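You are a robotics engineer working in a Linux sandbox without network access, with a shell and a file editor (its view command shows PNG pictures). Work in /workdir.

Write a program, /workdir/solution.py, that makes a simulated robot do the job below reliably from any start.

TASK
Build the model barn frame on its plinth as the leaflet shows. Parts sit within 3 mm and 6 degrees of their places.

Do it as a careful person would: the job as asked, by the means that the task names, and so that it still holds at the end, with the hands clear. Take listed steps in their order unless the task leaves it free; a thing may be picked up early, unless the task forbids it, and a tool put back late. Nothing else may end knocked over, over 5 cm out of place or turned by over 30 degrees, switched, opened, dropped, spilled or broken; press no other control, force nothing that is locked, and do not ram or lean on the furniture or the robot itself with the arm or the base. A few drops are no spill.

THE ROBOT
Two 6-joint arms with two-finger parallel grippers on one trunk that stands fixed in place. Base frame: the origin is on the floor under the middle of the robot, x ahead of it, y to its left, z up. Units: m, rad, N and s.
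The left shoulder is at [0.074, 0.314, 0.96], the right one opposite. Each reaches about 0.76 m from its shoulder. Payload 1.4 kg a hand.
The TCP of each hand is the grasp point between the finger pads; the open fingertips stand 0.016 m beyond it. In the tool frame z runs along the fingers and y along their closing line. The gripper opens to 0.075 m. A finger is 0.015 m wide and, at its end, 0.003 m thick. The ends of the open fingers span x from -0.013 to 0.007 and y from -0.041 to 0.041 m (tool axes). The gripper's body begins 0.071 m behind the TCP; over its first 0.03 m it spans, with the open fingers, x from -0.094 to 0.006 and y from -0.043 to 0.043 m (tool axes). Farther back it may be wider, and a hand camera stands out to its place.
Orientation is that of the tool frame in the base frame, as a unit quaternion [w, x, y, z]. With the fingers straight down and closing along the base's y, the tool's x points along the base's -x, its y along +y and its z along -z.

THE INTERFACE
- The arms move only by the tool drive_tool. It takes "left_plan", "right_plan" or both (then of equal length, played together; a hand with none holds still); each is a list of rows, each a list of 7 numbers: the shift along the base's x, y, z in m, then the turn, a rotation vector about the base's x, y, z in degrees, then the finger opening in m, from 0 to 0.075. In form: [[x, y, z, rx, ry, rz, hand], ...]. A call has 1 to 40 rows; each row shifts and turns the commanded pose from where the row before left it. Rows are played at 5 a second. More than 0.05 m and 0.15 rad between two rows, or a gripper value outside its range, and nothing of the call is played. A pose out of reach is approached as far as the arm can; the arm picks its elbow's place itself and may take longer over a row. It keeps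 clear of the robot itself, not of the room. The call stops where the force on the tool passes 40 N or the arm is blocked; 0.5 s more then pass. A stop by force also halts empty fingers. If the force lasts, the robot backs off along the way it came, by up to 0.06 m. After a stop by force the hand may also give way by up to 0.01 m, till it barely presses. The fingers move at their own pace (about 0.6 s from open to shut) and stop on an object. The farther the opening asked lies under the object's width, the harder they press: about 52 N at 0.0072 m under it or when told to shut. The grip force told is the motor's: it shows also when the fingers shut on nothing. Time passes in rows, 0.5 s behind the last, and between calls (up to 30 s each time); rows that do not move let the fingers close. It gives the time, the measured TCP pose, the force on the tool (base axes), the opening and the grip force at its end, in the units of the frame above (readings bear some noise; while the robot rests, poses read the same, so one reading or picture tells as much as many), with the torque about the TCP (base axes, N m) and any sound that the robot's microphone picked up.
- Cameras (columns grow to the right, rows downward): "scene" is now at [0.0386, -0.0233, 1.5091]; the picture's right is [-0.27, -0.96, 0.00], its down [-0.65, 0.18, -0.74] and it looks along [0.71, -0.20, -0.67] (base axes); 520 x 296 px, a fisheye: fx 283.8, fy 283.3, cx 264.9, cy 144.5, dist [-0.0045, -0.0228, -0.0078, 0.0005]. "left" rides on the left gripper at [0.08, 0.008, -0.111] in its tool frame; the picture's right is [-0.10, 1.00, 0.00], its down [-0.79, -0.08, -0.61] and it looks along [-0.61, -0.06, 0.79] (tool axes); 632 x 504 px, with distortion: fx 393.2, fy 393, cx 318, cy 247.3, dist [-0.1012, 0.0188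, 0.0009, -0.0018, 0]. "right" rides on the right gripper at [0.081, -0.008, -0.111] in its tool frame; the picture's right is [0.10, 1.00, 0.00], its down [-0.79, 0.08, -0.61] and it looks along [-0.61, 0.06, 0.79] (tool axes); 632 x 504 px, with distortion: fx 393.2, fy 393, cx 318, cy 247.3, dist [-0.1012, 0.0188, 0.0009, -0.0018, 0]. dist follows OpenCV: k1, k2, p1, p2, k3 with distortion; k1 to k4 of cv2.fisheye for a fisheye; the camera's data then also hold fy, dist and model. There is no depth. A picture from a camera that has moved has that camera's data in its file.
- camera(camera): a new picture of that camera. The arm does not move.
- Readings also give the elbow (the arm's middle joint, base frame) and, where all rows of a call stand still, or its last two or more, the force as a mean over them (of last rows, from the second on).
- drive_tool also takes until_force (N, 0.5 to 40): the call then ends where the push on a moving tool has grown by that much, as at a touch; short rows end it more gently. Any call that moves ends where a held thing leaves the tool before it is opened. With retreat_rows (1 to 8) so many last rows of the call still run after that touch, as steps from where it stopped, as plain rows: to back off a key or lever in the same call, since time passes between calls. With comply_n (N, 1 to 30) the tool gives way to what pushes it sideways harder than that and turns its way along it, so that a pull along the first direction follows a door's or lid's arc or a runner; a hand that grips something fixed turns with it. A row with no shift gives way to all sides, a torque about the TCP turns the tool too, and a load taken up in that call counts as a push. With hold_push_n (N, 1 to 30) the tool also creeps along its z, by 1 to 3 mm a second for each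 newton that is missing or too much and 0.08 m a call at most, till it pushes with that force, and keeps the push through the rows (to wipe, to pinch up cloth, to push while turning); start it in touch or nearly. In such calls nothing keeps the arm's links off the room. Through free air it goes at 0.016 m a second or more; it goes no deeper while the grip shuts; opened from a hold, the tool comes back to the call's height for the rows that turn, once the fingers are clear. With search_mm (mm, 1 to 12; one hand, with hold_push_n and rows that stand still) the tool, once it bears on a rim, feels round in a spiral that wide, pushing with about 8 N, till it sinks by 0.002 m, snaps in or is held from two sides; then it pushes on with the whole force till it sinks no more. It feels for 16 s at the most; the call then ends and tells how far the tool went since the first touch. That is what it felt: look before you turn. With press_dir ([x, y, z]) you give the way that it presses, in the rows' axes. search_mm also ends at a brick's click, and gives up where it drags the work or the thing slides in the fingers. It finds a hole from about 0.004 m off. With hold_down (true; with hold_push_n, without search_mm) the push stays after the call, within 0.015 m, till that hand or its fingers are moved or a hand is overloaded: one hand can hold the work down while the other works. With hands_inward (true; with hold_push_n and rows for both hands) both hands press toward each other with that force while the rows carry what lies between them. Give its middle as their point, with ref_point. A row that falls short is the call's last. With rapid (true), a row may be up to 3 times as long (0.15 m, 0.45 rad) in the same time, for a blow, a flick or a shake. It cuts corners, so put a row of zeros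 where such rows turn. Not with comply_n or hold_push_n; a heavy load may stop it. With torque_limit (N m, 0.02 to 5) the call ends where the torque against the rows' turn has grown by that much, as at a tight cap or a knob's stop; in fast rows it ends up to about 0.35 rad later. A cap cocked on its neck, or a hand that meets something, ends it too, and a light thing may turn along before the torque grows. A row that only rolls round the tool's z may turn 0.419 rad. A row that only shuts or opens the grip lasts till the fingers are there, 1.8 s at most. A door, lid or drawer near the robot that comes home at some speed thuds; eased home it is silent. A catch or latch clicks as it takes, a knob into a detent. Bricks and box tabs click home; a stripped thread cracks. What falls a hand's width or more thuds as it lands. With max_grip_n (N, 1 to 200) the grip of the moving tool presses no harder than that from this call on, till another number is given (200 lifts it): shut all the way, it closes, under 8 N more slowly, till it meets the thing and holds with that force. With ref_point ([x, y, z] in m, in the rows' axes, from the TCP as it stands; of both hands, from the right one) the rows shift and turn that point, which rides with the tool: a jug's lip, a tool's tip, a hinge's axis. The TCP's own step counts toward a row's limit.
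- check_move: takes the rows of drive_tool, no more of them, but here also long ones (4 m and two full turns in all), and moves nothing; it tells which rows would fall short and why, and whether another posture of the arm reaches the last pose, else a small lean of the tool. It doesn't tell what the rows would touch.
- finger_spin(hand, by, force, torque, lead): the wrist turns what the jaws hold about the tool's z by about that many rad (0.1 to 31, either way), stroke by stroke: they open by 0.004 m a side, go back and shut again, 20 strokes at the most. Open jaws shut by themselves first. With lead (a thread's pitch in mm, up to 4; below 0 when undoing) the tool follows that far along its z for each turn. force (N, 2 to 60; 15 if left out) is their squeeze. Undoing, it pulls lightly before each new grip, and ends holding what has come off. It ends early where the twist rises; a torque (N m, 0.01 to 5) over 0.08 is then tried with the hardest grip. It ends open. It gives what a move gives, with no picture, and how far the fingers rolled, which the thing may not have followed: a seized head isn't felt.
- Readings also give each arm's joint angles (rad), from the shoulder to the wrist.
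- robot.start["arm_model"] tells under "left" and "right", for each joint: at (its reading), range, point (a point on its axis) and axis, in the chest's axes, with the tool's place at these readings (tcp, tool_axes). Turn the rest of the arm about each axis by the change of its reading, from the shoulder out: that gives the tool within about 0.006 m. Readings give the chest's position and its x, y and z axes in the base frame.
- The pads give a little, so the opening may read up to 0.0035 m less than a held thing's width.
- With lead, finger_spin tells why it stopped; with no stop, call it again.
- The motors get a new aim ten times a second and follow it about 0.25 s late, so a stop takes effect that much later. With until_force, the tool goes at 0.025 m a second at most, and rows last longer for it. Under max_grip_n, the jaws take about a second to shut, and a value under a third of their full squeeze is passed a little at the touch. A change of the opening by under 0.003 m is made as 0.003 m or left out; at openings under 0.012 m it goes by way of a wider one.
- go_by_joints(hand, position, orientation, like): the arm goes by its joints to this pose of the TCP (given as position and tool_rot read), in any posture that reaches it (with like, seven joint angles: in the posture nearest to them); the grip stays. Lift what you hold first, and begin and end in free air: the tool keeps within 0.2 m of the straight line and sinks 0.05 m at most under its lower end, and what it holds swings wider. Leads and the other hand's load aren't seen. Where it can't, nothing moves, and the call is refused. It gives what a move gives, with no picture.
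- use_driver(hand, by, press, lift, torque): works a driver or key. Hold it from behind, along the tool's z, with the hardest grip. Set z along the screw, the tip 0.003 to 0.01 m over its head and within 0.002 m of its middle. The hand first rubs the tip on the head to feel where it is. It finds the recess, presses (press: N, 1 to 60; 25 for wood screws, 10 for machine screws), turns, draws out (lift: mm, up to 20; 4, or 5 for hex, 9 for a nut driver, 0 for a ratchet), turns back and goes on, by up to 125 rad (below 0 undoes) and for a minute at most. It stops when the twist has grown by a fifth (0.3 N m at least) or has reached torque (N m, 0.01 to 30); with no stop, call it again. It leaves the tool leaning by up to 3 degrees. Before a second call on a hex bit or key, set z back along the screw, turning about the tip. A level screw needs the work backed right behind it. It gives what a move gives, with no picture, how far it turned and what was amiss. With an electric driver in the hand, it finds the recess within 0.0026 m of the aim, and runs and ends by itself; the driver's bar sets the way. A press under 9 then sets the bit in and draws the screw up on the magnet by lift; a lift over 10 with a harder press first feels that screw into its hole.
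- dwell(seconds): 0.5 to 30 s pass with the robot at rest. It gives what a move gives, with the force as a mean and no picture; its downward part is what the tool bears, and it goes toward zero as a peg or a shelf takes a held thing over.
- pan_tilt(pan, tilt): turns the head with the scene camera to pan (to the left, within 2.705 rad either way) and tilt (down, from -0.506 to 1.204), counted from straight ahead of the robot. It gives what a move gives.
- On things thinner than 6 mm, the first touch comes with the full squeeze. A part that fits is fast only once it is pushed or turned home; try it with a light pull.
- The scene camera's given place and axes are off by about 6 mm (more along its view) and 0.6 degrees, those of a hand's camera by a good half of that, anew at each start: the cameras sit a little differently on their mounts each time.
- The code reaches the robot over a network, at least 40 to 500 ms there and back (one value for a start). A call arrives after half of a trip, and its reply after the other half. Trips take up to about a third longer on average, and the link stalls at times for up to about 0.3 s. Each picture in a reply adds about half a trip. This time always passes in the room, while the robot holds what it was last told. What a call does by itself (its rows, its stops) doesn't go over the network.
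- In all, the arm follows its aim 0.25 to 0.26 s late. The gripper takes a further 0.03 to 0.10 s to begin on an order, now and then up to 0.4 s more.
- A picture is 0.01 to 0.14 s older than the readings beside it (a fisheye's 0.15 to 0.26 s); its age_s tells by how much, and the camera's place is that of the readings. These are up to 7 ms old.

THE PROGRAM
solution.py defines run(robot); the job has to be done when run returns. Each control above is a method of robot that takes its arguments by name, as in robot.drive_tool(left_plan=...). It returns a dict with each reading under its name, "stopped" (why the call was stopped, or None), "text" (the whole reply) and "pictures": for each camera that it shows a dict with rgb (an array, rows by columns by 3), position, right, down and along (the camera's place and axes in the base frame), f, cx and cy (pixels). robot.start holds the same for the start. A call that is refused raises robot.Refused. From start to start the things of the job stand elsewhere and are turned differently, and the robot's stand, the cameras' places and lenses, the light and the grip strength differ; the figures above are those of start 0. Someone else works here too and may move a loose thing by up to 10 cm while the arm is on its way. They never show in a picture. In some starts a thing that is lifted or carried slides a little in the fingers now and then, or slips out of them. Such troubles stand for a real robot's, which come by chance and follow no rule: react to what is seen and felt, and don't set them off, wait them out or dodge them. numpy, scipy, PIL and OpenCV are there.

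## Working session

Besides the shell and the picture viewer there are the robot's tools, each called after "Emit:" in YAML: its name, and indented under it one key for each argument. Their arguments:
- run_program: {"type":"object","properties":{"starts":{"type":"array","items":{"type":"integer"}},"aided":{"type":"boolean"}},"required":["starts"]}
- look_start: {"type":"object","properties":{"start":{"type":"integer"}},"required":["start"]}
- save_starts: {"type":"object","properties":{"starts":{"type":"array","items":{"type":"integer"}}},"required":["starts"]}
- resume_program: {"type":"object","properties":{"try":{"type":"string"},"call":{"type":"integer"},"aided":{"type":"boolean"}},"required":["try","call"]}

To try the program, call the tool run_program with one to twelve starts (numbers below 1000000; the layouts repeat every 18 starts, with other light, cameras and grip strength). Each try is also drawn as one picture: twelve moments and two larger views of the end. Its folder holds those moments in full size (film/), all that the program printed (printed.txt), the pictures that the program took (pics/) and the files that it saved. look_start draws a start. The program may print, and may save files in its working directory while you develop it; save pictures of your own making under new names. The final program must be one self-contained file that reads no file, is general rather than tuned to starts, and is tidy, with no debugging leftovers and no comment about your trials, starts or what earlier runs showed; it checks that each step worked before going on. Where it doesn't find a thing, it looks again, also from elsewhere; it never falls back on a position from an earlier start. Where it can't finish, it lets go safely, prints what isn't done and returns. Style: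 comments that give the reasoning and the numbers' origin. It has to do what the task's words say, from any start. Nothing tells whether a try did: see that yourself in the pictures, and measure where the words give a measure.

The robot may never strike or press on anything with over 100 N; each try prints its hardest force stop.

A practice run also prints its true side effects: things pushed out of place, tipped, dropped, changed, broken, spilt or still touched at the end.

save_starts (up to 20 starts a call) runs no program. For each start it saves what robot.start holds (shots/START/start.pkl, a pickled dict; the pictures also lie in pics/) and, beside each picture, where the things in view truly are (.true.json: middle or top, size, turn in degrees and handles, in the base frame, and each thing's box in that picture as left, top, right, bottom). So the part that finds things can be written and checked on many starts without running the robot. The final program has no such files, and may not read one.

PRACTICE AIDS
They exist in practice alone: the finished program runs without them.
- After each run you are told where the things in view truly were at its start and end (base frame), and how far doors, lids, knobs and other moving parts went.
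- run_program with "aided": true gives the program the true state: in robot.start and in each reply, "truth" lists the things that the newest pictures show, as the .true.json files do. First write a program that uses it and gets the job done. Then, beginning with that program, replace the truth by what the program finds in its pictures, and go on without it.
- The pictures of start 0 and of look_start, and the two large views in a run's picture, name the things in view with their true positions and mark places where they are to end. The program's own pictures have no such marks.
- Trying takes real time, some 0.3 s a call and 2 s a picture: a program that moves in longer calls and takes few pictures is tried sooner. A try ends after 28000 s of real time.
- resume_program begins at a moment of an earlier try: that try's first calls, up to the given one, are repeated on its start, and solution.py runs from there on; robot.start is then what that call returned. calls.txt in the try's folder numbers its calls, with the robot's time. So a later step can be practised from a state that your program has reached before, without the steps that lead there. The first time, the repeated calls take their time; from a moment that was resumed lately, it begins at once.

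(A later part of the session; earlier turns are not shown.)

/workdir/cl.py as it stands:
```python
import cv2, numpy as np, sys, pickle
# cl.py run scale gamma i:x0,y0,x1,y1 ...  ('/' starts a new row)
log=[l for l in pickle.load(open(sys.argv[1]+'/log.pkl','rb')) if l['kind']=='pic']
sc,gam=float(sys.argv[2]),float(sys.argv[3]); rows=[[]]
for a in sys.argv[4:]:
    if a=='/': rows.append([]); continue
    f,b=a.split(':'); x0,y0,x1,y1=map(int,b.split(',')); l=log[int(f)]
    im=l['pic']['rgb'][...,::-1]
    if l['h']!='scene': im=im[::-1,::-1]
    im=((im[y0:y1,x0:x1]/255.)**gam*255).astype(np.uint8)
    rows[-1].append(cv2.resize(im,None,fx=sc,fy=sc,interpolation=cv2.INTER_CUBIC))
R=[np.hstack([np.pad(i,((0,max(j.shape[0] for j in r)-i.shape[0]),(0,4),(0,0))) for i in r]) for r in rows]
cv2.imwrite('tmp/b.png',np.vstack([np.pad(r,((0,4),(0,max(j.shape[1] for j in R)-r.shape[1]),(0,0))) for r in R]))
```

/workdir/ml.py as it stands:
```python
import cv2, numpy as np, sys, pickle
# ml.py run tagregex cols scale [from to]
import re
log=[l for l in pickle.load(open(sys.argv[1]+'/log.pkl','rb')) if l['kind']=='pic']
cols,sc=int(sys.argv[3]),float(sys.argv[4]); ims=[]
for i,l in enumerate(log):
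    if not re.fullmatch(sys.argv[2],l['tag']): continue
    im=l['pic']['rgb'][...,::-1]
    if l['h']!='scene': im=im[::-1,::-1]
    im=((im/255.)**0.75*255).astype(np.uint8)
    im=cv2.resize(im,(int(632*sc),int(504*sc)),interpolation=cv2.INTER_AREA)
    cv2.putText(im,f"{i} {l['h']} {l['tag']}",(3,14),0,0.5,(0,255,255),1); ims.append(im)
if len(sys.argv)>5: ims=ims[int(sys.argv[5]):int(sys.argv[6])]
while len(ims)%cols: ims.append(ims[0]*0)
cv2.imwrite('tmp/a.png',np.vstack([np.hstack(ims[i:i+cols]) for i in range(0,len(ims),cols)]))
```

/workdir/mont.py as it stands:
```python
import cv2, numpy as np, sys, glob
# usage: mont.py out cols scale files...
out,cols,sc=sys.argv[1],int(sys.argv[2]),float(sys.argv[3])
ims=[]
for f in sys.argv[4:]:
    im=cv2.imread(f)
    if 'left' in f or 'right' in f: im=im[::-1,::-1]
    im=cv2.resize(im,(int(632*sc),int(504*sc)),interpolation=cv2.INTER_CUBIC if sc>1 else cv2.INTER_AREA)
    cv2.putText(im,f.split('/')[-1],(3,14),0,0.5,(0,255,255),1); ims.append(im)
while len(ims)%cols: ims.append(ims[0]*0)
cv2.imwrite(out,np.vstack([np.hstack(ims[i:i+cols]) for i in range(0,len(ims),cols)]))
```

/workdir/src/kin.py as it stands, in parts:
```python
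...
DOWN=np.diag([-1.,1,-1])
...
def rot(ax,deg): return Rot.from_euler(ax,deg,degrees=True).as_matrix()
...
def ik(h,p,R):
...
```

View /workdir/start0/pics/000_scene.png

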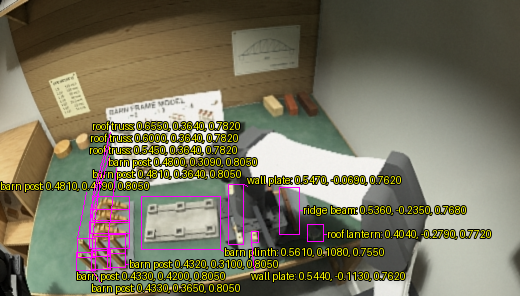

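```bash
cd /workdir; python ml.py runs/006_start9 'fingers|pre|lifted' 4 0.7; python - <<'E'
import json,glob,pickle,numpy as np
for s in range(18):
    T={}
    st=pickle.load(open(f'shots/{s}/start.pkl','rb'))
    for c in ('scene','left','right'):
        for t in json.load(open(f'shots/{s}/pics/000_{c}.true.json'))['things']:
            T[(t['name'],tuple(t['centre']))]=t
    print(s,[ (k[0][:6],k[1][:2],t['yaw']) for k,t in T.items() if k[0] in('barn plinth','roof lantern')], 'names',len(T), set(k[0] for k in T)-{'barn plinth','roof lantern','barn post','wall plate','roof truss','roof purlin','ridge beam'})
print(st.keys())
E
```

```text
0 [('barn p', (0.561, 0.108), -97.0), ('roof l', (0.404, -0.279), 14.0)] names 16 set()
1 [('barn p', (0.419, 0.022), -99.0), ('roof l', (0.383, -0.393), -163.0)] names 16 set()
2 [('barn p', (0.612, 0.113), -84.0), ('roof l', (0.552, -0.341), -5.0)] names 16 set()
3 [('barn p', (0.559, 0.012), -76.0), ('roof l', (0.569, -0.403), -96.0)] names 16 set()
4 [('barn p', (0.481, 0.158), -86.0), ('roof l', (0.432, -0.223), -100.0)] names 16 set()
5 [('barn p', (0.508, 0.025), 147.0), ('roof l', (0.372, -0.436), 149.0)] names 16 set()
6 [('barn p', (0.573, -0.042), -92.0), ('roof l', (0.509, -0.49), 163.0)] names 16 set()
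7 [('barn p', (0.61, 0.012), -89.0), ('roof l', (0.475, -0.438), 1.0)] names 16 set()
8 [('barn p', (0.474, 0.108), -81.0), ('roof l', (0.333, -0.292), -86.0)] names 16 set()
9 [('barn p', (0.477, 0.015), -91.0), ('roof l', (0.431, -0.382), 124.0)] names 16 set()
10 [('barn p', (0.592, 0.012), -105.0), ('roof l', (0.565, -0.398), -127.0)] names 16 set()
11 [('barn p', (0.487, 0.061), -83.0), ('roof l', (0.306, -0.389), 76.0)] names 16 set()
12 [('barn p', (0.515, 0.014), -94.0), ('roof l', (0.471, -0.437), 32.0)] names 16 set()
13 [('barn p', (0.471, 0.072), -91.0), ('roof l', (0.262, -0.359), 113.0)] names 16 set()
14 [('barn p', (0.471, 0.12), -84.0), ('roof l', (0.491, -0.283), -153.0)] names 16 set()
15 [('barn p', (0.508, 0.06), 172.0), ('roof l', (0.419, -0.388), 14.0)] names 16 set()
16 [('barn p', (0.494, 0.166), -98.0), ('roof l', (0.477, -0.223), 144.0)] names 16 set()
17 [('barn p', (0.453, 0.13), 27.0), ('roof l', (0.383, -0.283), -101.0)] names 16 set()
dict_keys(['stopped', 'text', 'time_s', 'left_position', 'left_tool_rot', 'left_force', 'left_torque', 'left_grip_width', 'left_gripper_force', 'left_joint angles', 'left_elbow', 'right_position', 'right_tool_rot', 'right_force', 'right_torque', 'right_grip_width', 'right_gripper_force', 'right_joint angles', 'right_elbow', 'chest position', 'chest axes', 'head pan, tilt', 'pictures', 'arm_model'])
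```

View /workdir/tmp/a.png

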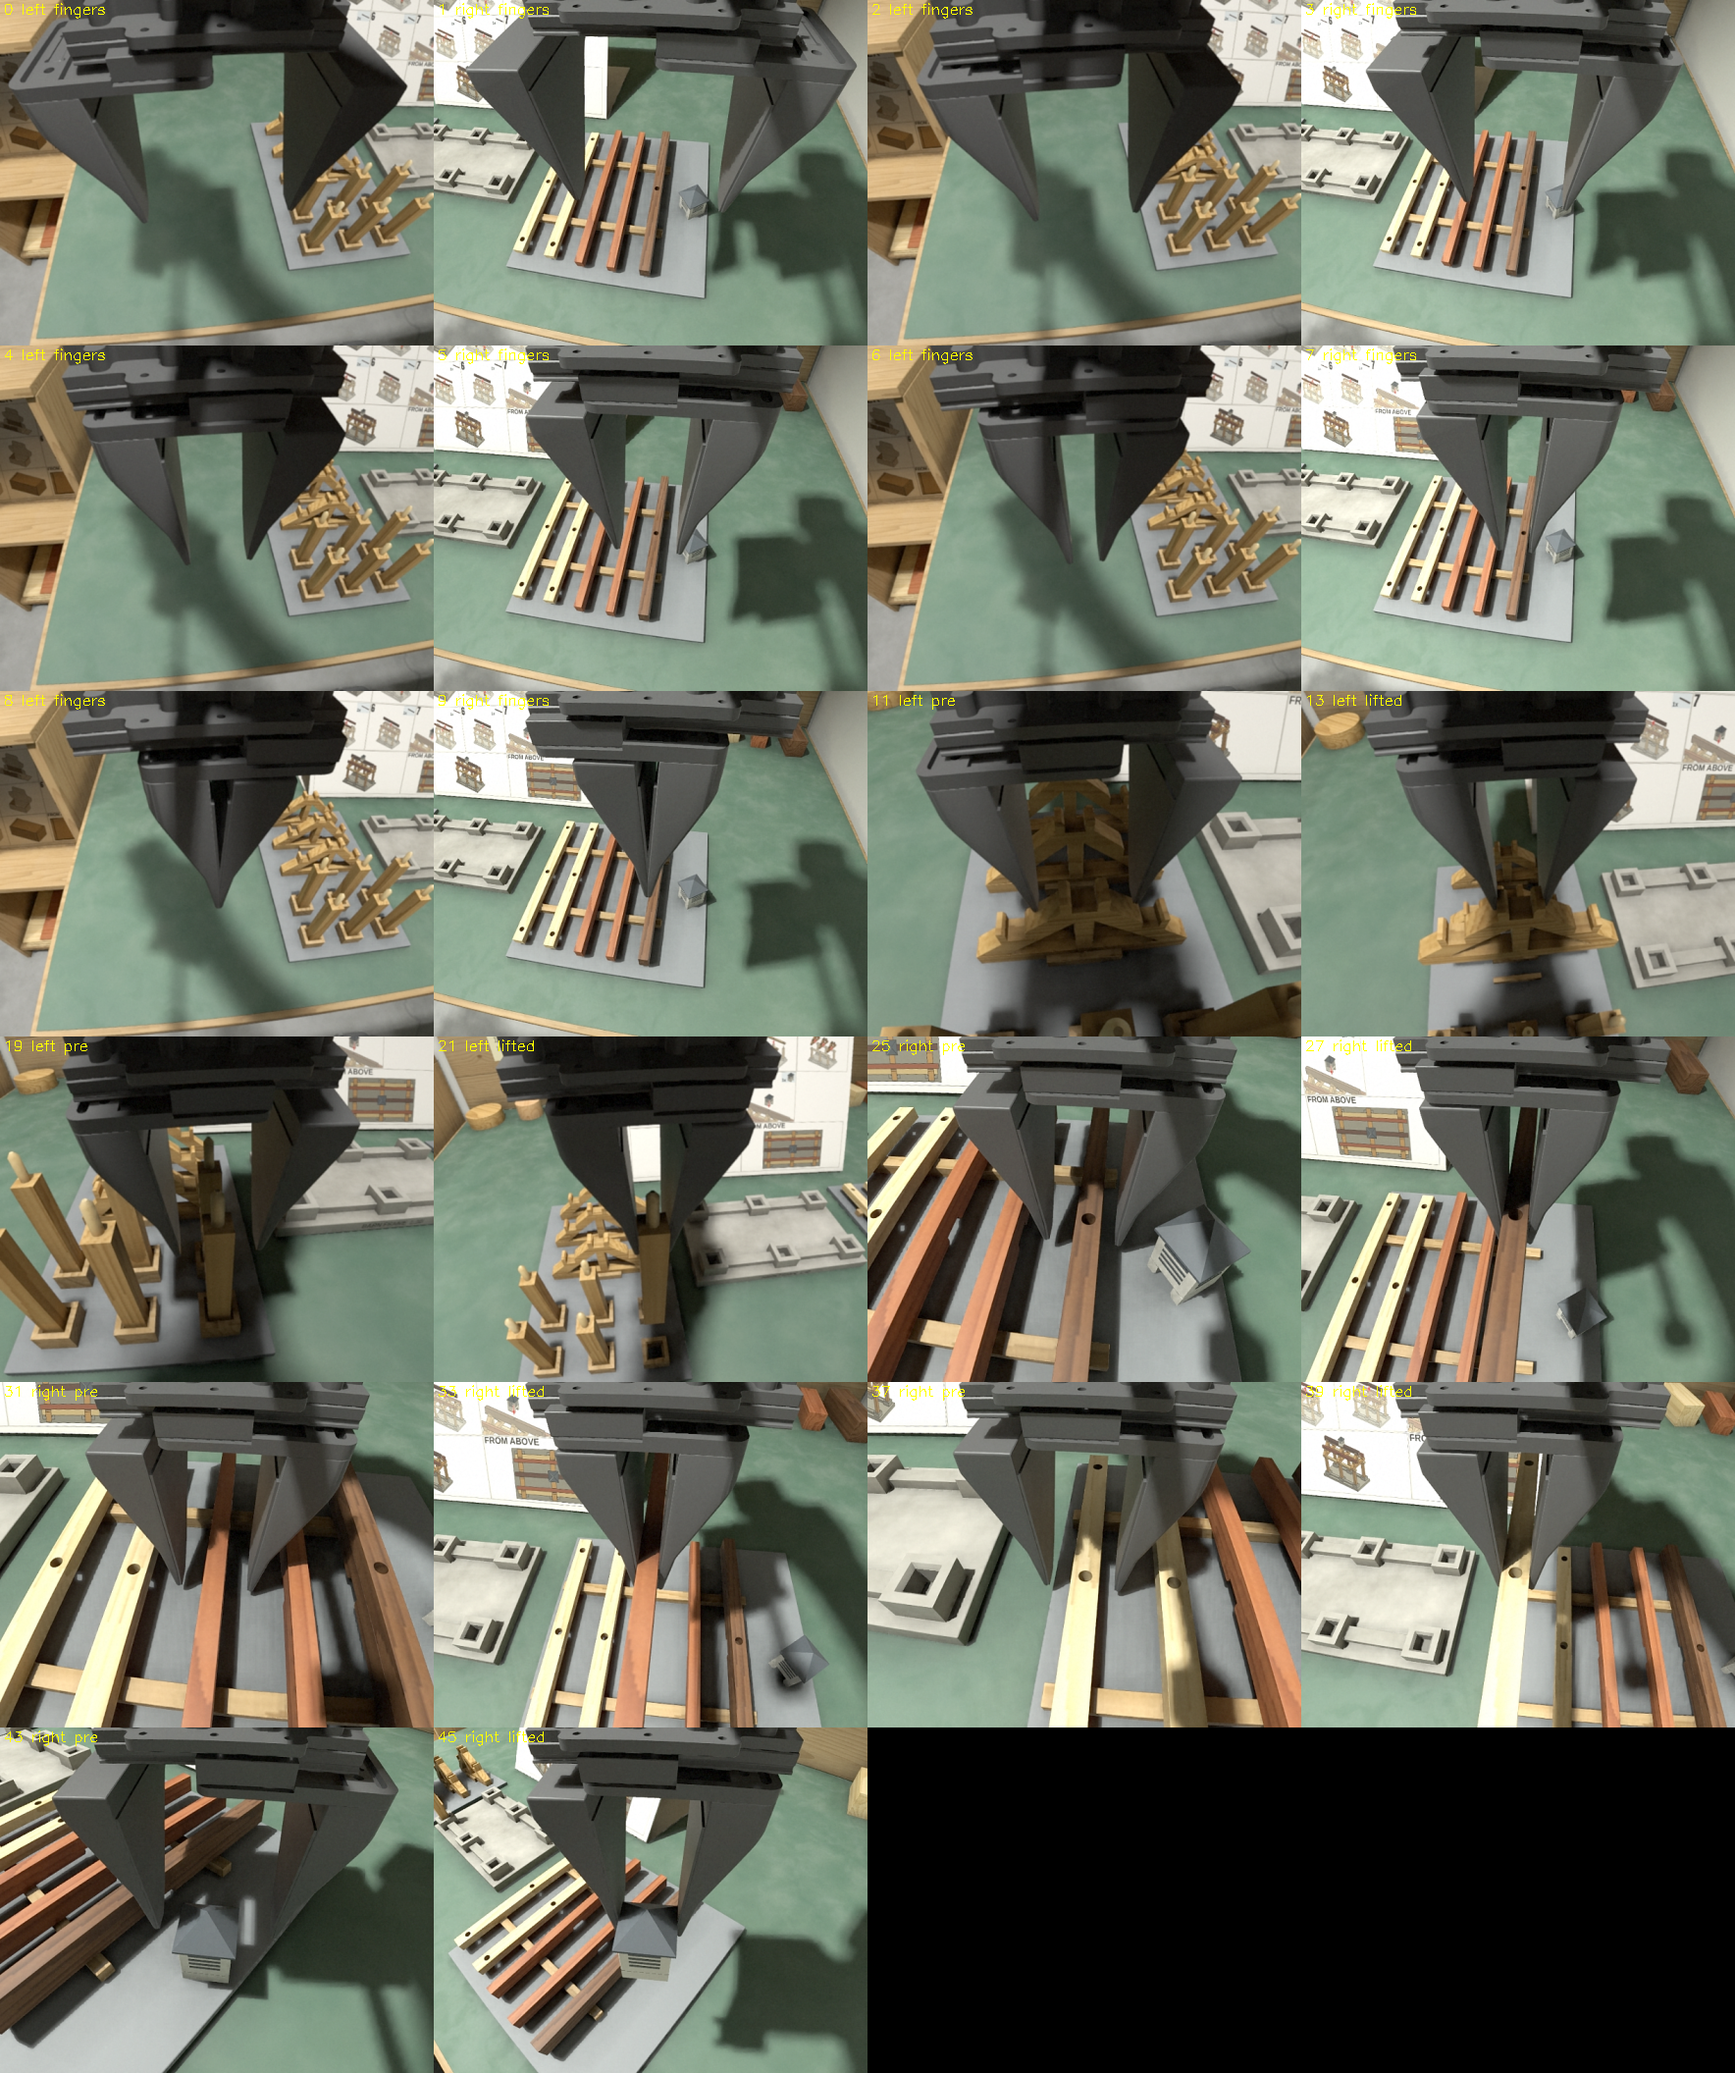

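```bash
cd /workdir; python ml.py runs/006_start9 'show' 4 0.75 6 12; python cl.py runs/006_start9 2.5 0.7 25:0,150,632,504 / 31:0,150,632,504
```

```text
(no output)
```

View /workdir/tmp/a.png

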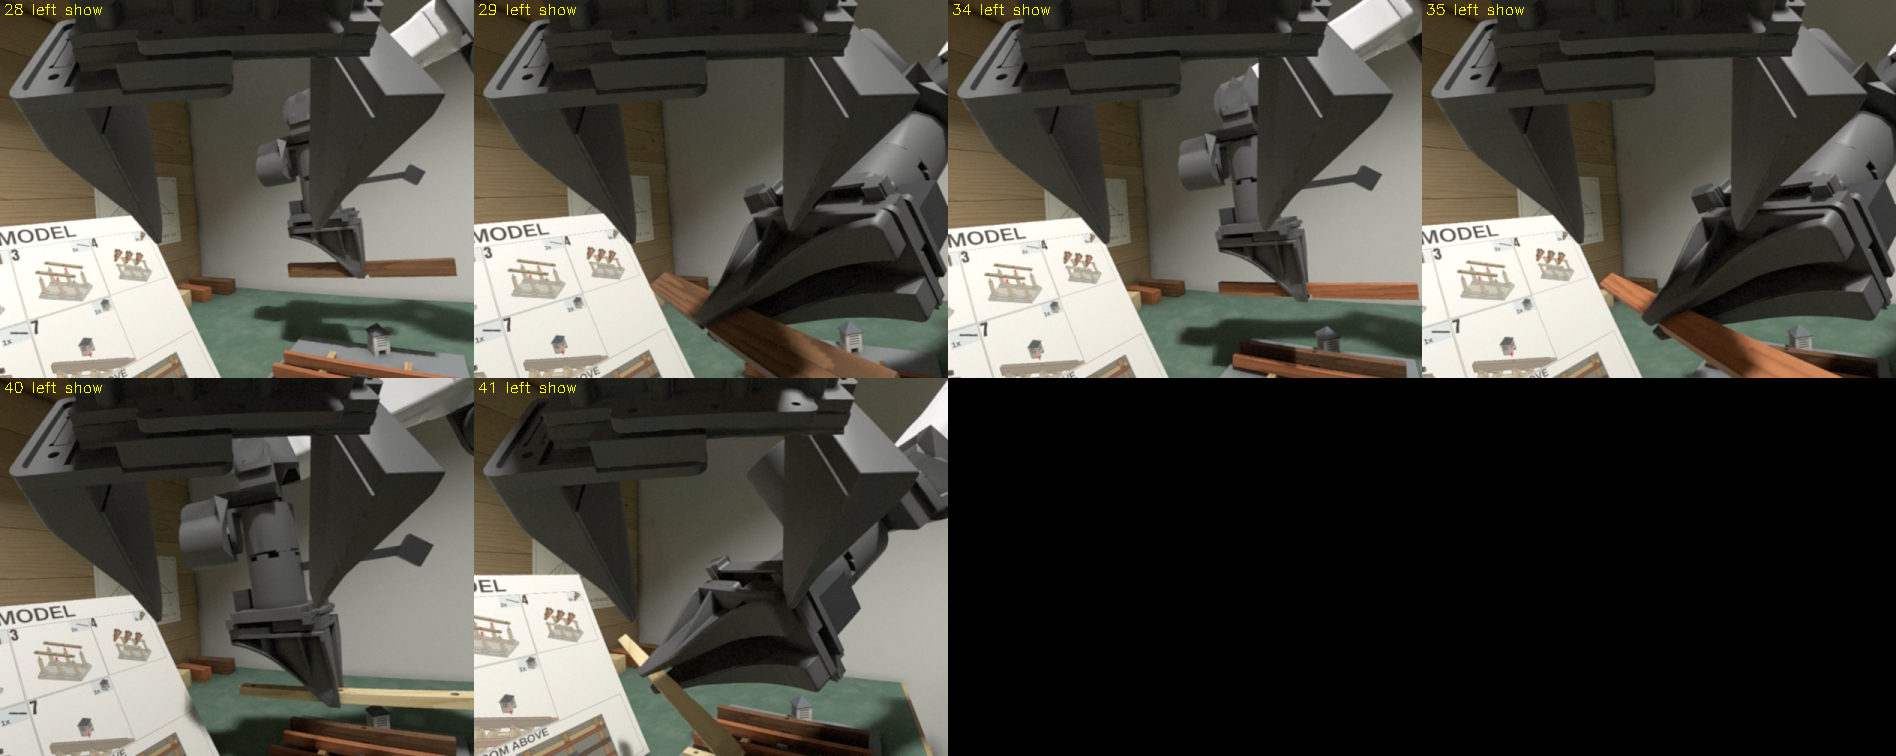

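```bash
cd /workdir; ls runs/00[2-4]*/pics | head -80; ls pics | head
```

```text
runs/002_start1/pics:
000_left.json
000_left.png
000_right.json
000_right.png
000_scene.json
000_scene.png

runs/003_start1/pics:
000_left.json
000_left.png
000_right.json
000_right.png
000_scene.json
000_scene.png
004_scene.json
004_scene.png
006_right.json
006_right.png
008_right.json
008_right.png
011_right.json
011_right.png
013_right.json
013_right.png
015_right.json
015_right.png
017_right.json
017_right.png

runs/004_start9/pics:
000_left.json
000_left.png
000_right.json
000_right.png
000_scene.json
000_scene.png
005_right.json
005_right.png
007_right.json
007_right.png
009_right.json
009_right.png
012_right.json
012_right.png
015_right.json
015_right.png
018_right.json
018_right.png
020_right.json
020_right.png
022_right.json
022_right.png
025_right.json
025_right.png
028_right.json
028_right.png
031_right.json
031_right.png
035_right.json
035_right.png
038_right.json
038_right.png
042_left.json
042_left.png
044_left.json
044_left.png
046_left.json
046_left.png
049_left.json
049_left.png
```

```bash
cd /workdir; python mont.py tmp/a.png 4 0.6 runs/003_start1/pics/0[01][1-8]_right.png runs/004_start9/pics/0[0-4][1-9]_*t.png
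```

```text
(no output)
```

View /workdir/tmp/a.png

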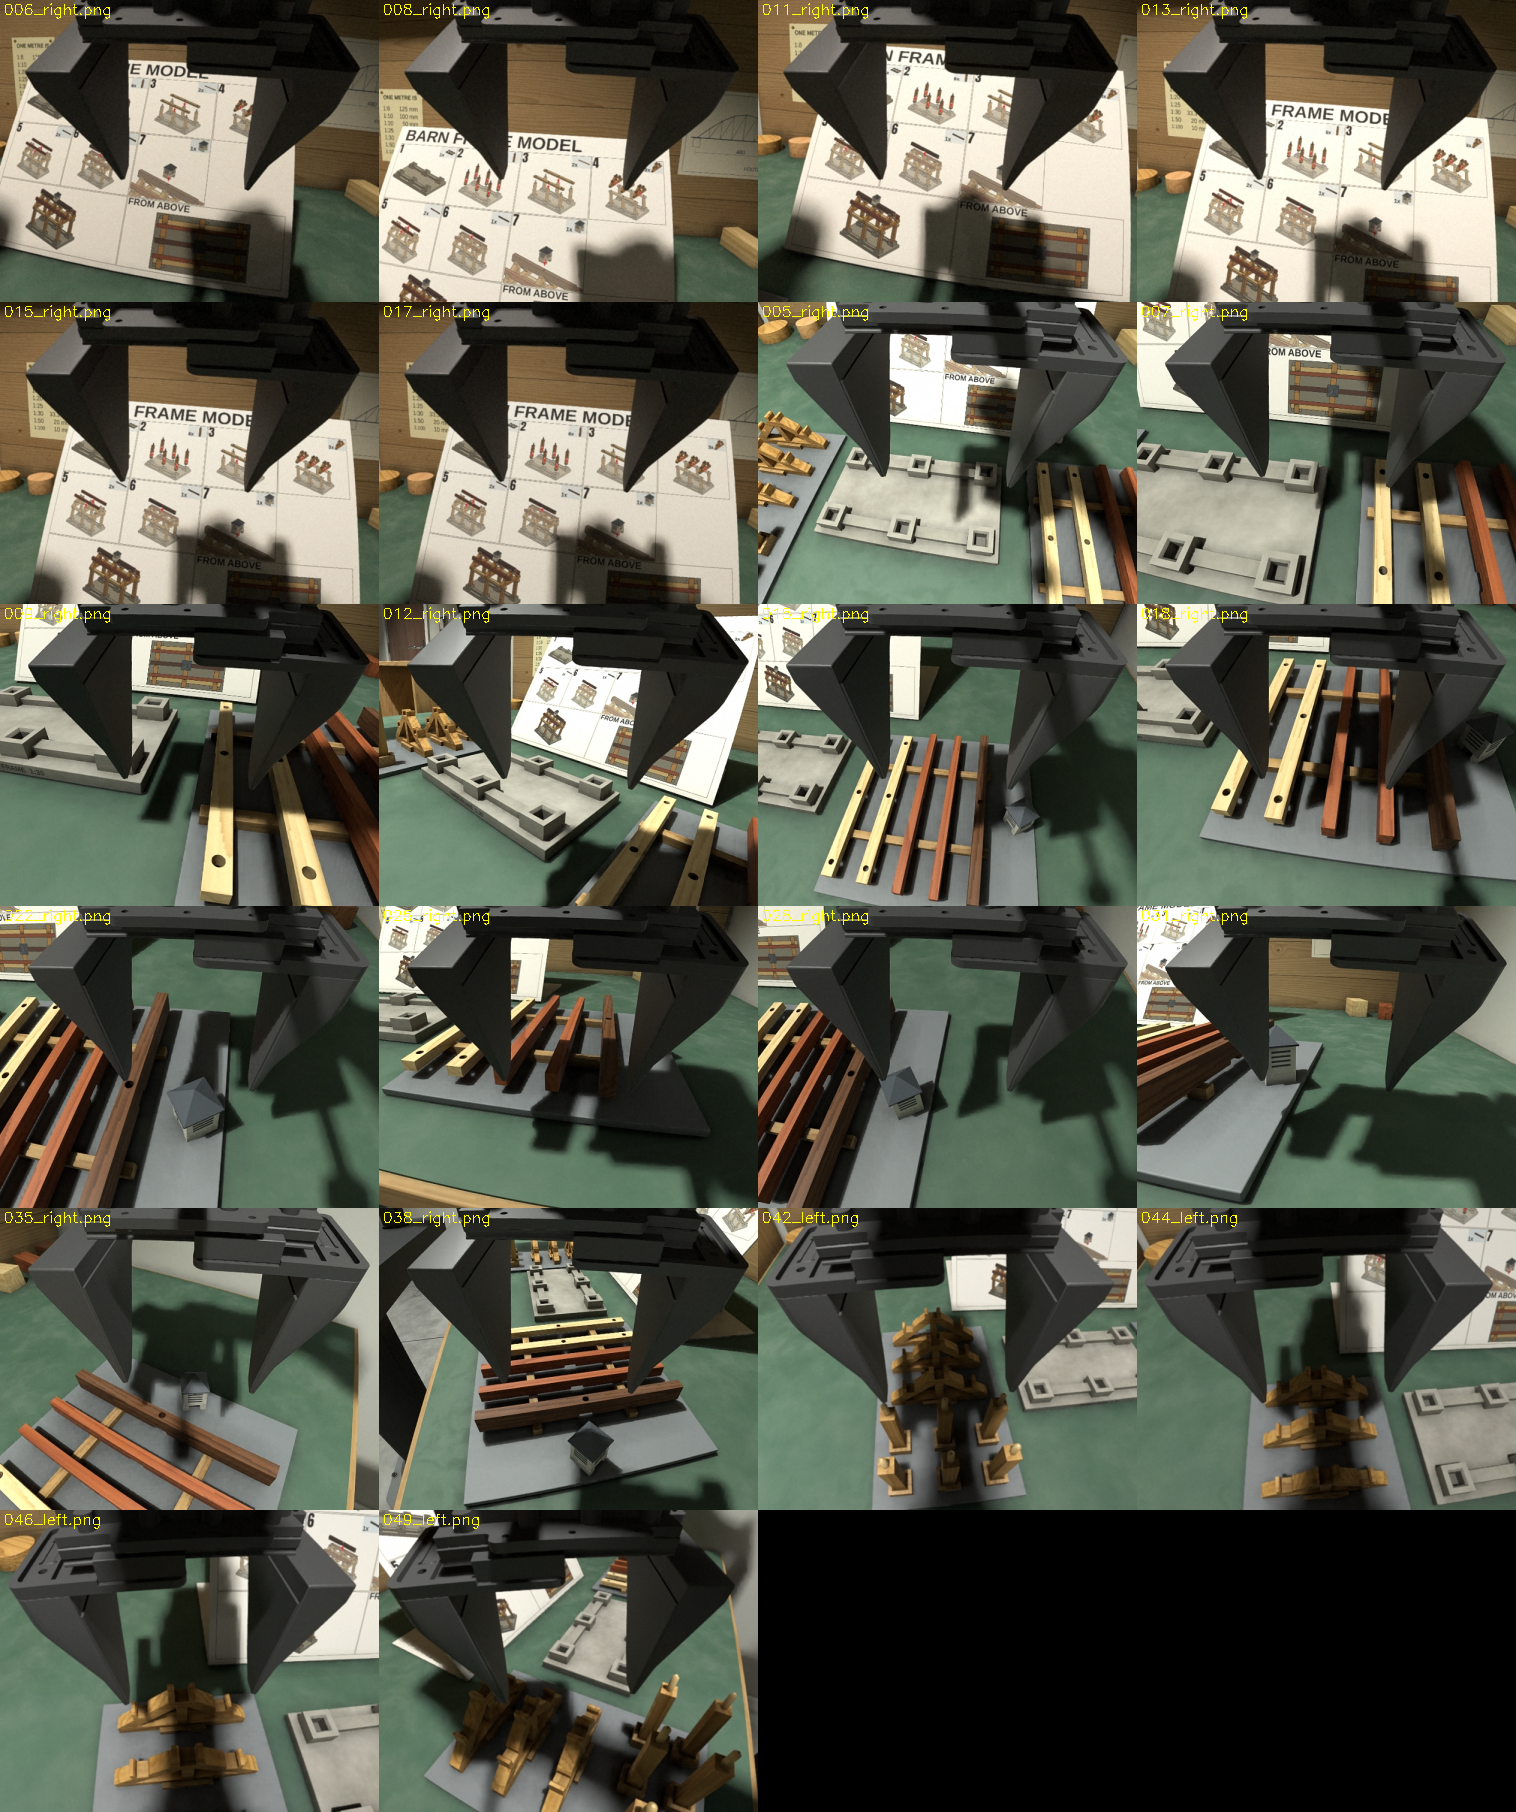

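```bash
cd /workdir; python - <<'E'
import cv2,numpy as np,pickle
def g(f,b,sc):
    im=cv2.imread(f)[::-1,::-1][b[1]:b[3],b[0]:b[2]]
    return cv2.resize(((im/255.)**0.6*255).astype(np.uint8),None,fx=sc,fy=sc,interpolation=cv2.INTER_CUBIC)
a=g('runs/004_start9/pics/038_right.png',(140,220,540,400),4)
L=[l for l in pickle.load(open('runs/006_start9/log.pkl','rb')) if l['kind']=='pic']
def h(i,b,sc):
    im=L[i]['pic']['rgb'][::-1,::-1,::-1][b[1]:b[3],b[0]:b[2]]
    return cv2.resize(((im/255.)**0.6*255).astype(np.uint8),None,fx=sc,fy=sc,interpolation=cv2.INTER_CUBIC)
b=h(28,(365,325,632,385),6)[:,:1600]; c=h(34,(345,355,612,415),6)[:,:1600]
cv2.imwrite('tmp/b.png',np.vstack([a,b,c]))
E
```

```text
(no output)
```

View /workdir/tmp/b.png

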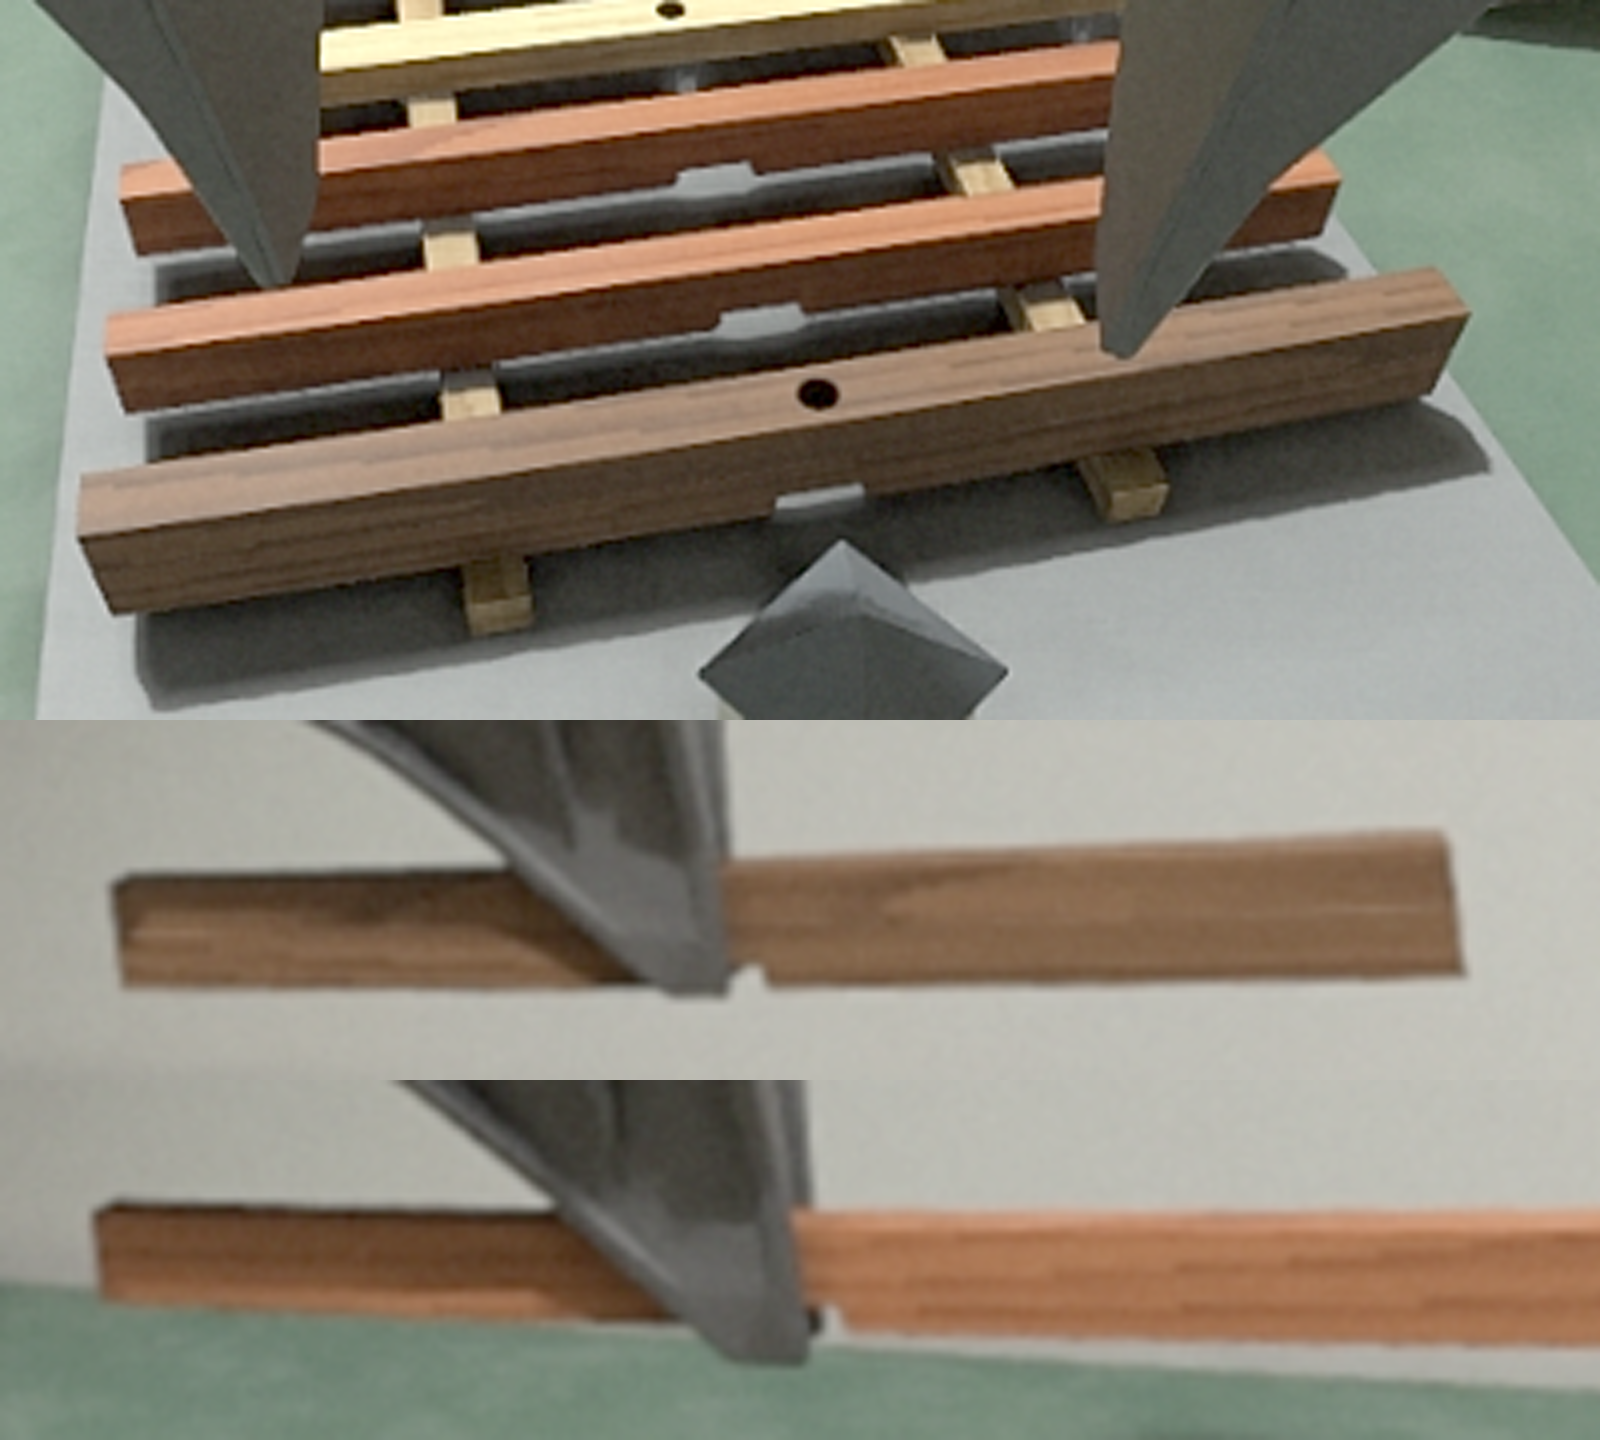

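```bash
cd /workdir; cat > lay.py <<'E'
import json,numpy as np
def layout(s):
    T={}
    for c in ('scene','left','right'):
        for t in json.load(open(f'shots/{s}/pics/000_{c}.true.json'))['things']: T[(t['name'],tuple(t['centre']))]=t
    D={}
    for t in T.values(): D.setdefault(t['name'],[]).append(t)
    return D
E
cat > t5.py <<'E'
for f in ('kin','vis0'): exec(open(f'src/{f}.py').read())
from lay import layout
def pose(t,z): return T4(rot('z',t['yaw']),[*t['centre'][:2],z])
def best(h,A,B,gz,yaws,syms,pitches=range(-20,61,5),upA=0.04,upB=0.03):
    out=(-9,0)
    for y in yaws:
        for p in pitches:
            g=T4(rot('z',y)@rot('y',-p)@DOWN,[0,0,gz])
            m1=min(ik(h,(A@g)[:3,3]+[0,0,u],(A@g)[:3,:3])[1] for u in (0,upA))
            if m1<out[0]: continue
            for s in syms:
                T=B@T4(rot('z',s))@g
                m=min(m1,min(ik(h,T[:3,3]+[0,0,u],T[:3,:3])[1] for u in (0,upB)))
                if m>out[0]: out=(m,p)
    return out
def table(D,P):
    r=[]
    f=lambda L:'%5.2f/%3d'%min(L)
    posts=D['barn post']; r.append(f([best('left',pose(posts[0],.748),P@T4(p=[x,y,.014]),.08,range(0,360,90),range(0,360,90),upA=.12,upB=.12) for x in(-.096,.096) for y in(-.048,.048)]))
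    r.append(f([best('right',pose(D['wall plate'][0],.757),P@T4(p=[0,y,.11]),.01,(0,180),(0,180)) for y in(-.048,.048)]))
    tr=sorted(D['roof truss'],key=lambda t:t['centre'][0])
    import itertools
    M=[[best('left',pose(t,.748),P@T4(rot('z',90),[x,0,.12]),.066,range(0,360,90),(0,180)) for x in(-.096,0,.096)] for t in tr]
    r.append('%5.2f/%3d'%max(min(M[i][j] for i,j in enumerate(p)) for p in itertools.permutations(range(3))))
    r.append(f([best('right',pose(D['roof purlin'][0],.757),P@T4(p=[0,y,.154]),.018,(0,180),(0,180)) for y in(-.038,.038)]))
    r.append(f([best('right',pose(D['ridge beam'][0],.757),P@T4(p=[0,0,.18]),.024,(0,180),(0,180))]))
    r.append(f([best('right',pose(D['roof lantern'][0],.748),P@T4(p=[0,0,.193]),.038,range(0,360,90),(0,180))]))
    return '  '.join(r)
if __name__=='__main__':
  for s in range(18):
    D=layout(s); t=D['barn plinth'][0]
    print('%2d'%s,t['centre'][:2],t['yaw'],'tr',max(t['centre'][0] for t in D['roof truss']),'\t',table(D,pose(t,.74)))
E
python t5.py
```

```text
 0 [0.561, 0.108] -97.0 tr 0.655 	  0.52/ 55  -0.25/ 60  -0.18/ 60  -0.29/ 60  -0.09/ 60  -0.19/ 60
 1 [0.419, 0.022] -99.0 tr 0.5 	  0.21/ 35   0.66/ 35   0.56/ 20   0.52/ 35   0.62/ 35   0.69/ 50
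 2 [0.612, 0.113] -84.0 tr 0.666 	  0.03/ 60  -1.17/ 60  -0.23/ 60  -1.19/ 60  -0.93/ 60  -0.32/ 60
 3 [0.559, 0.012] -76.0 tr 0.656 	 -0.30/ 60  -0.75/ 60   0.06/ 60  -0.79/ 60  -0.53/ 60   0.76/ 60
 4 [0.481, 0.158] -86.0 tr 0.557 	  0.71/ 45  -0.11/ 60   0.58/ 45  -0.15/ 60   0.06/ 60   0.04/ 60
 5 [0.508, 0.025] 147.0 tr 0.6 	  0.27/ 50  -0.31/ 60   0.73/ 60  -0.35/ 60  -0.10/ 60   0.31/ 45
 6 [0.573, -0.042] -92.0 tr 0.65 	 -0.45/ 60  -0.19/ 60  -0.15/ 60  -0.23/ 60   0.02/ 60   0.29/ 50
 7 [0.61, 0.012] -89.0 tr 0.654 	 -0.42/ 60  -0.73/ 60  -0.30/ 60  -0.75/ 60  -0.50/ 60   0.24/ 60
 8 [0.474, 0.108] -81.0 tr 0.554 	  0.41/ 45   0.01/ 60   0.56/ 55  -0.04/ 60   0.20/ 60   0.05/ 50
 9 [0.477, 0.015] -91.0 tr 0.553 	  0.10/ 50   0.51/ 55   0.53/ 25   0.44/ 55   0.49/ 50   0.70/ 55
10 [0.592, 0.012] -105.0 tr 0.65 	  0.08/ 60   0.00/ 60  -0.69/-10  -0.04/ 60   0.16/ 60   0.05/ 60
11 [0.487, 0.061] -83.0 tr 0.55 	  0.27/ 50   0.12/ 60   0.59/ 45   0.07/ 60   0.31/ 60   0.09/ 45
12 [0.515, 0.014] -94.0 tr 0.609 	  0.19/ 55   0.37/ 60   0.29/ 60   0.32/ 60   0.51/ 60   0.75/ 60
13 [0.471, 0.072] -91.0 tr 0.564 	  0.34/ 45   0.51/ 60   0.47/ 20   0.44/ 60   0.42/ 55   0.20/ 60
14 [0.471, 0.12] -84.0 tr 0.55 	  0.53/ 45   0.09/ 60   0.57/ 25   0.04/ 60   0.26/ 60   0.43/ 60
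15 [0.508, 0.06] 172.0 tr 0.607 	  0.35/ 55   0.33/ 60   0.86/ 60   0.27/ 60   0.48/ 60   0.45/ 60
16 [0.494, 0.166] -98.0 tr 0.55 	  0.70/ 45   0.09/ 60   0.44/ 60   0.03/ 60   0.19/ 60   0.09/ 60
17 [0.453, 0.13] 27.0 tr 0.554 	  0.51/ 45   0.84/ 60   0.68/ 50   0.67/ 55   0.72/ 55   0.39/ 50
```

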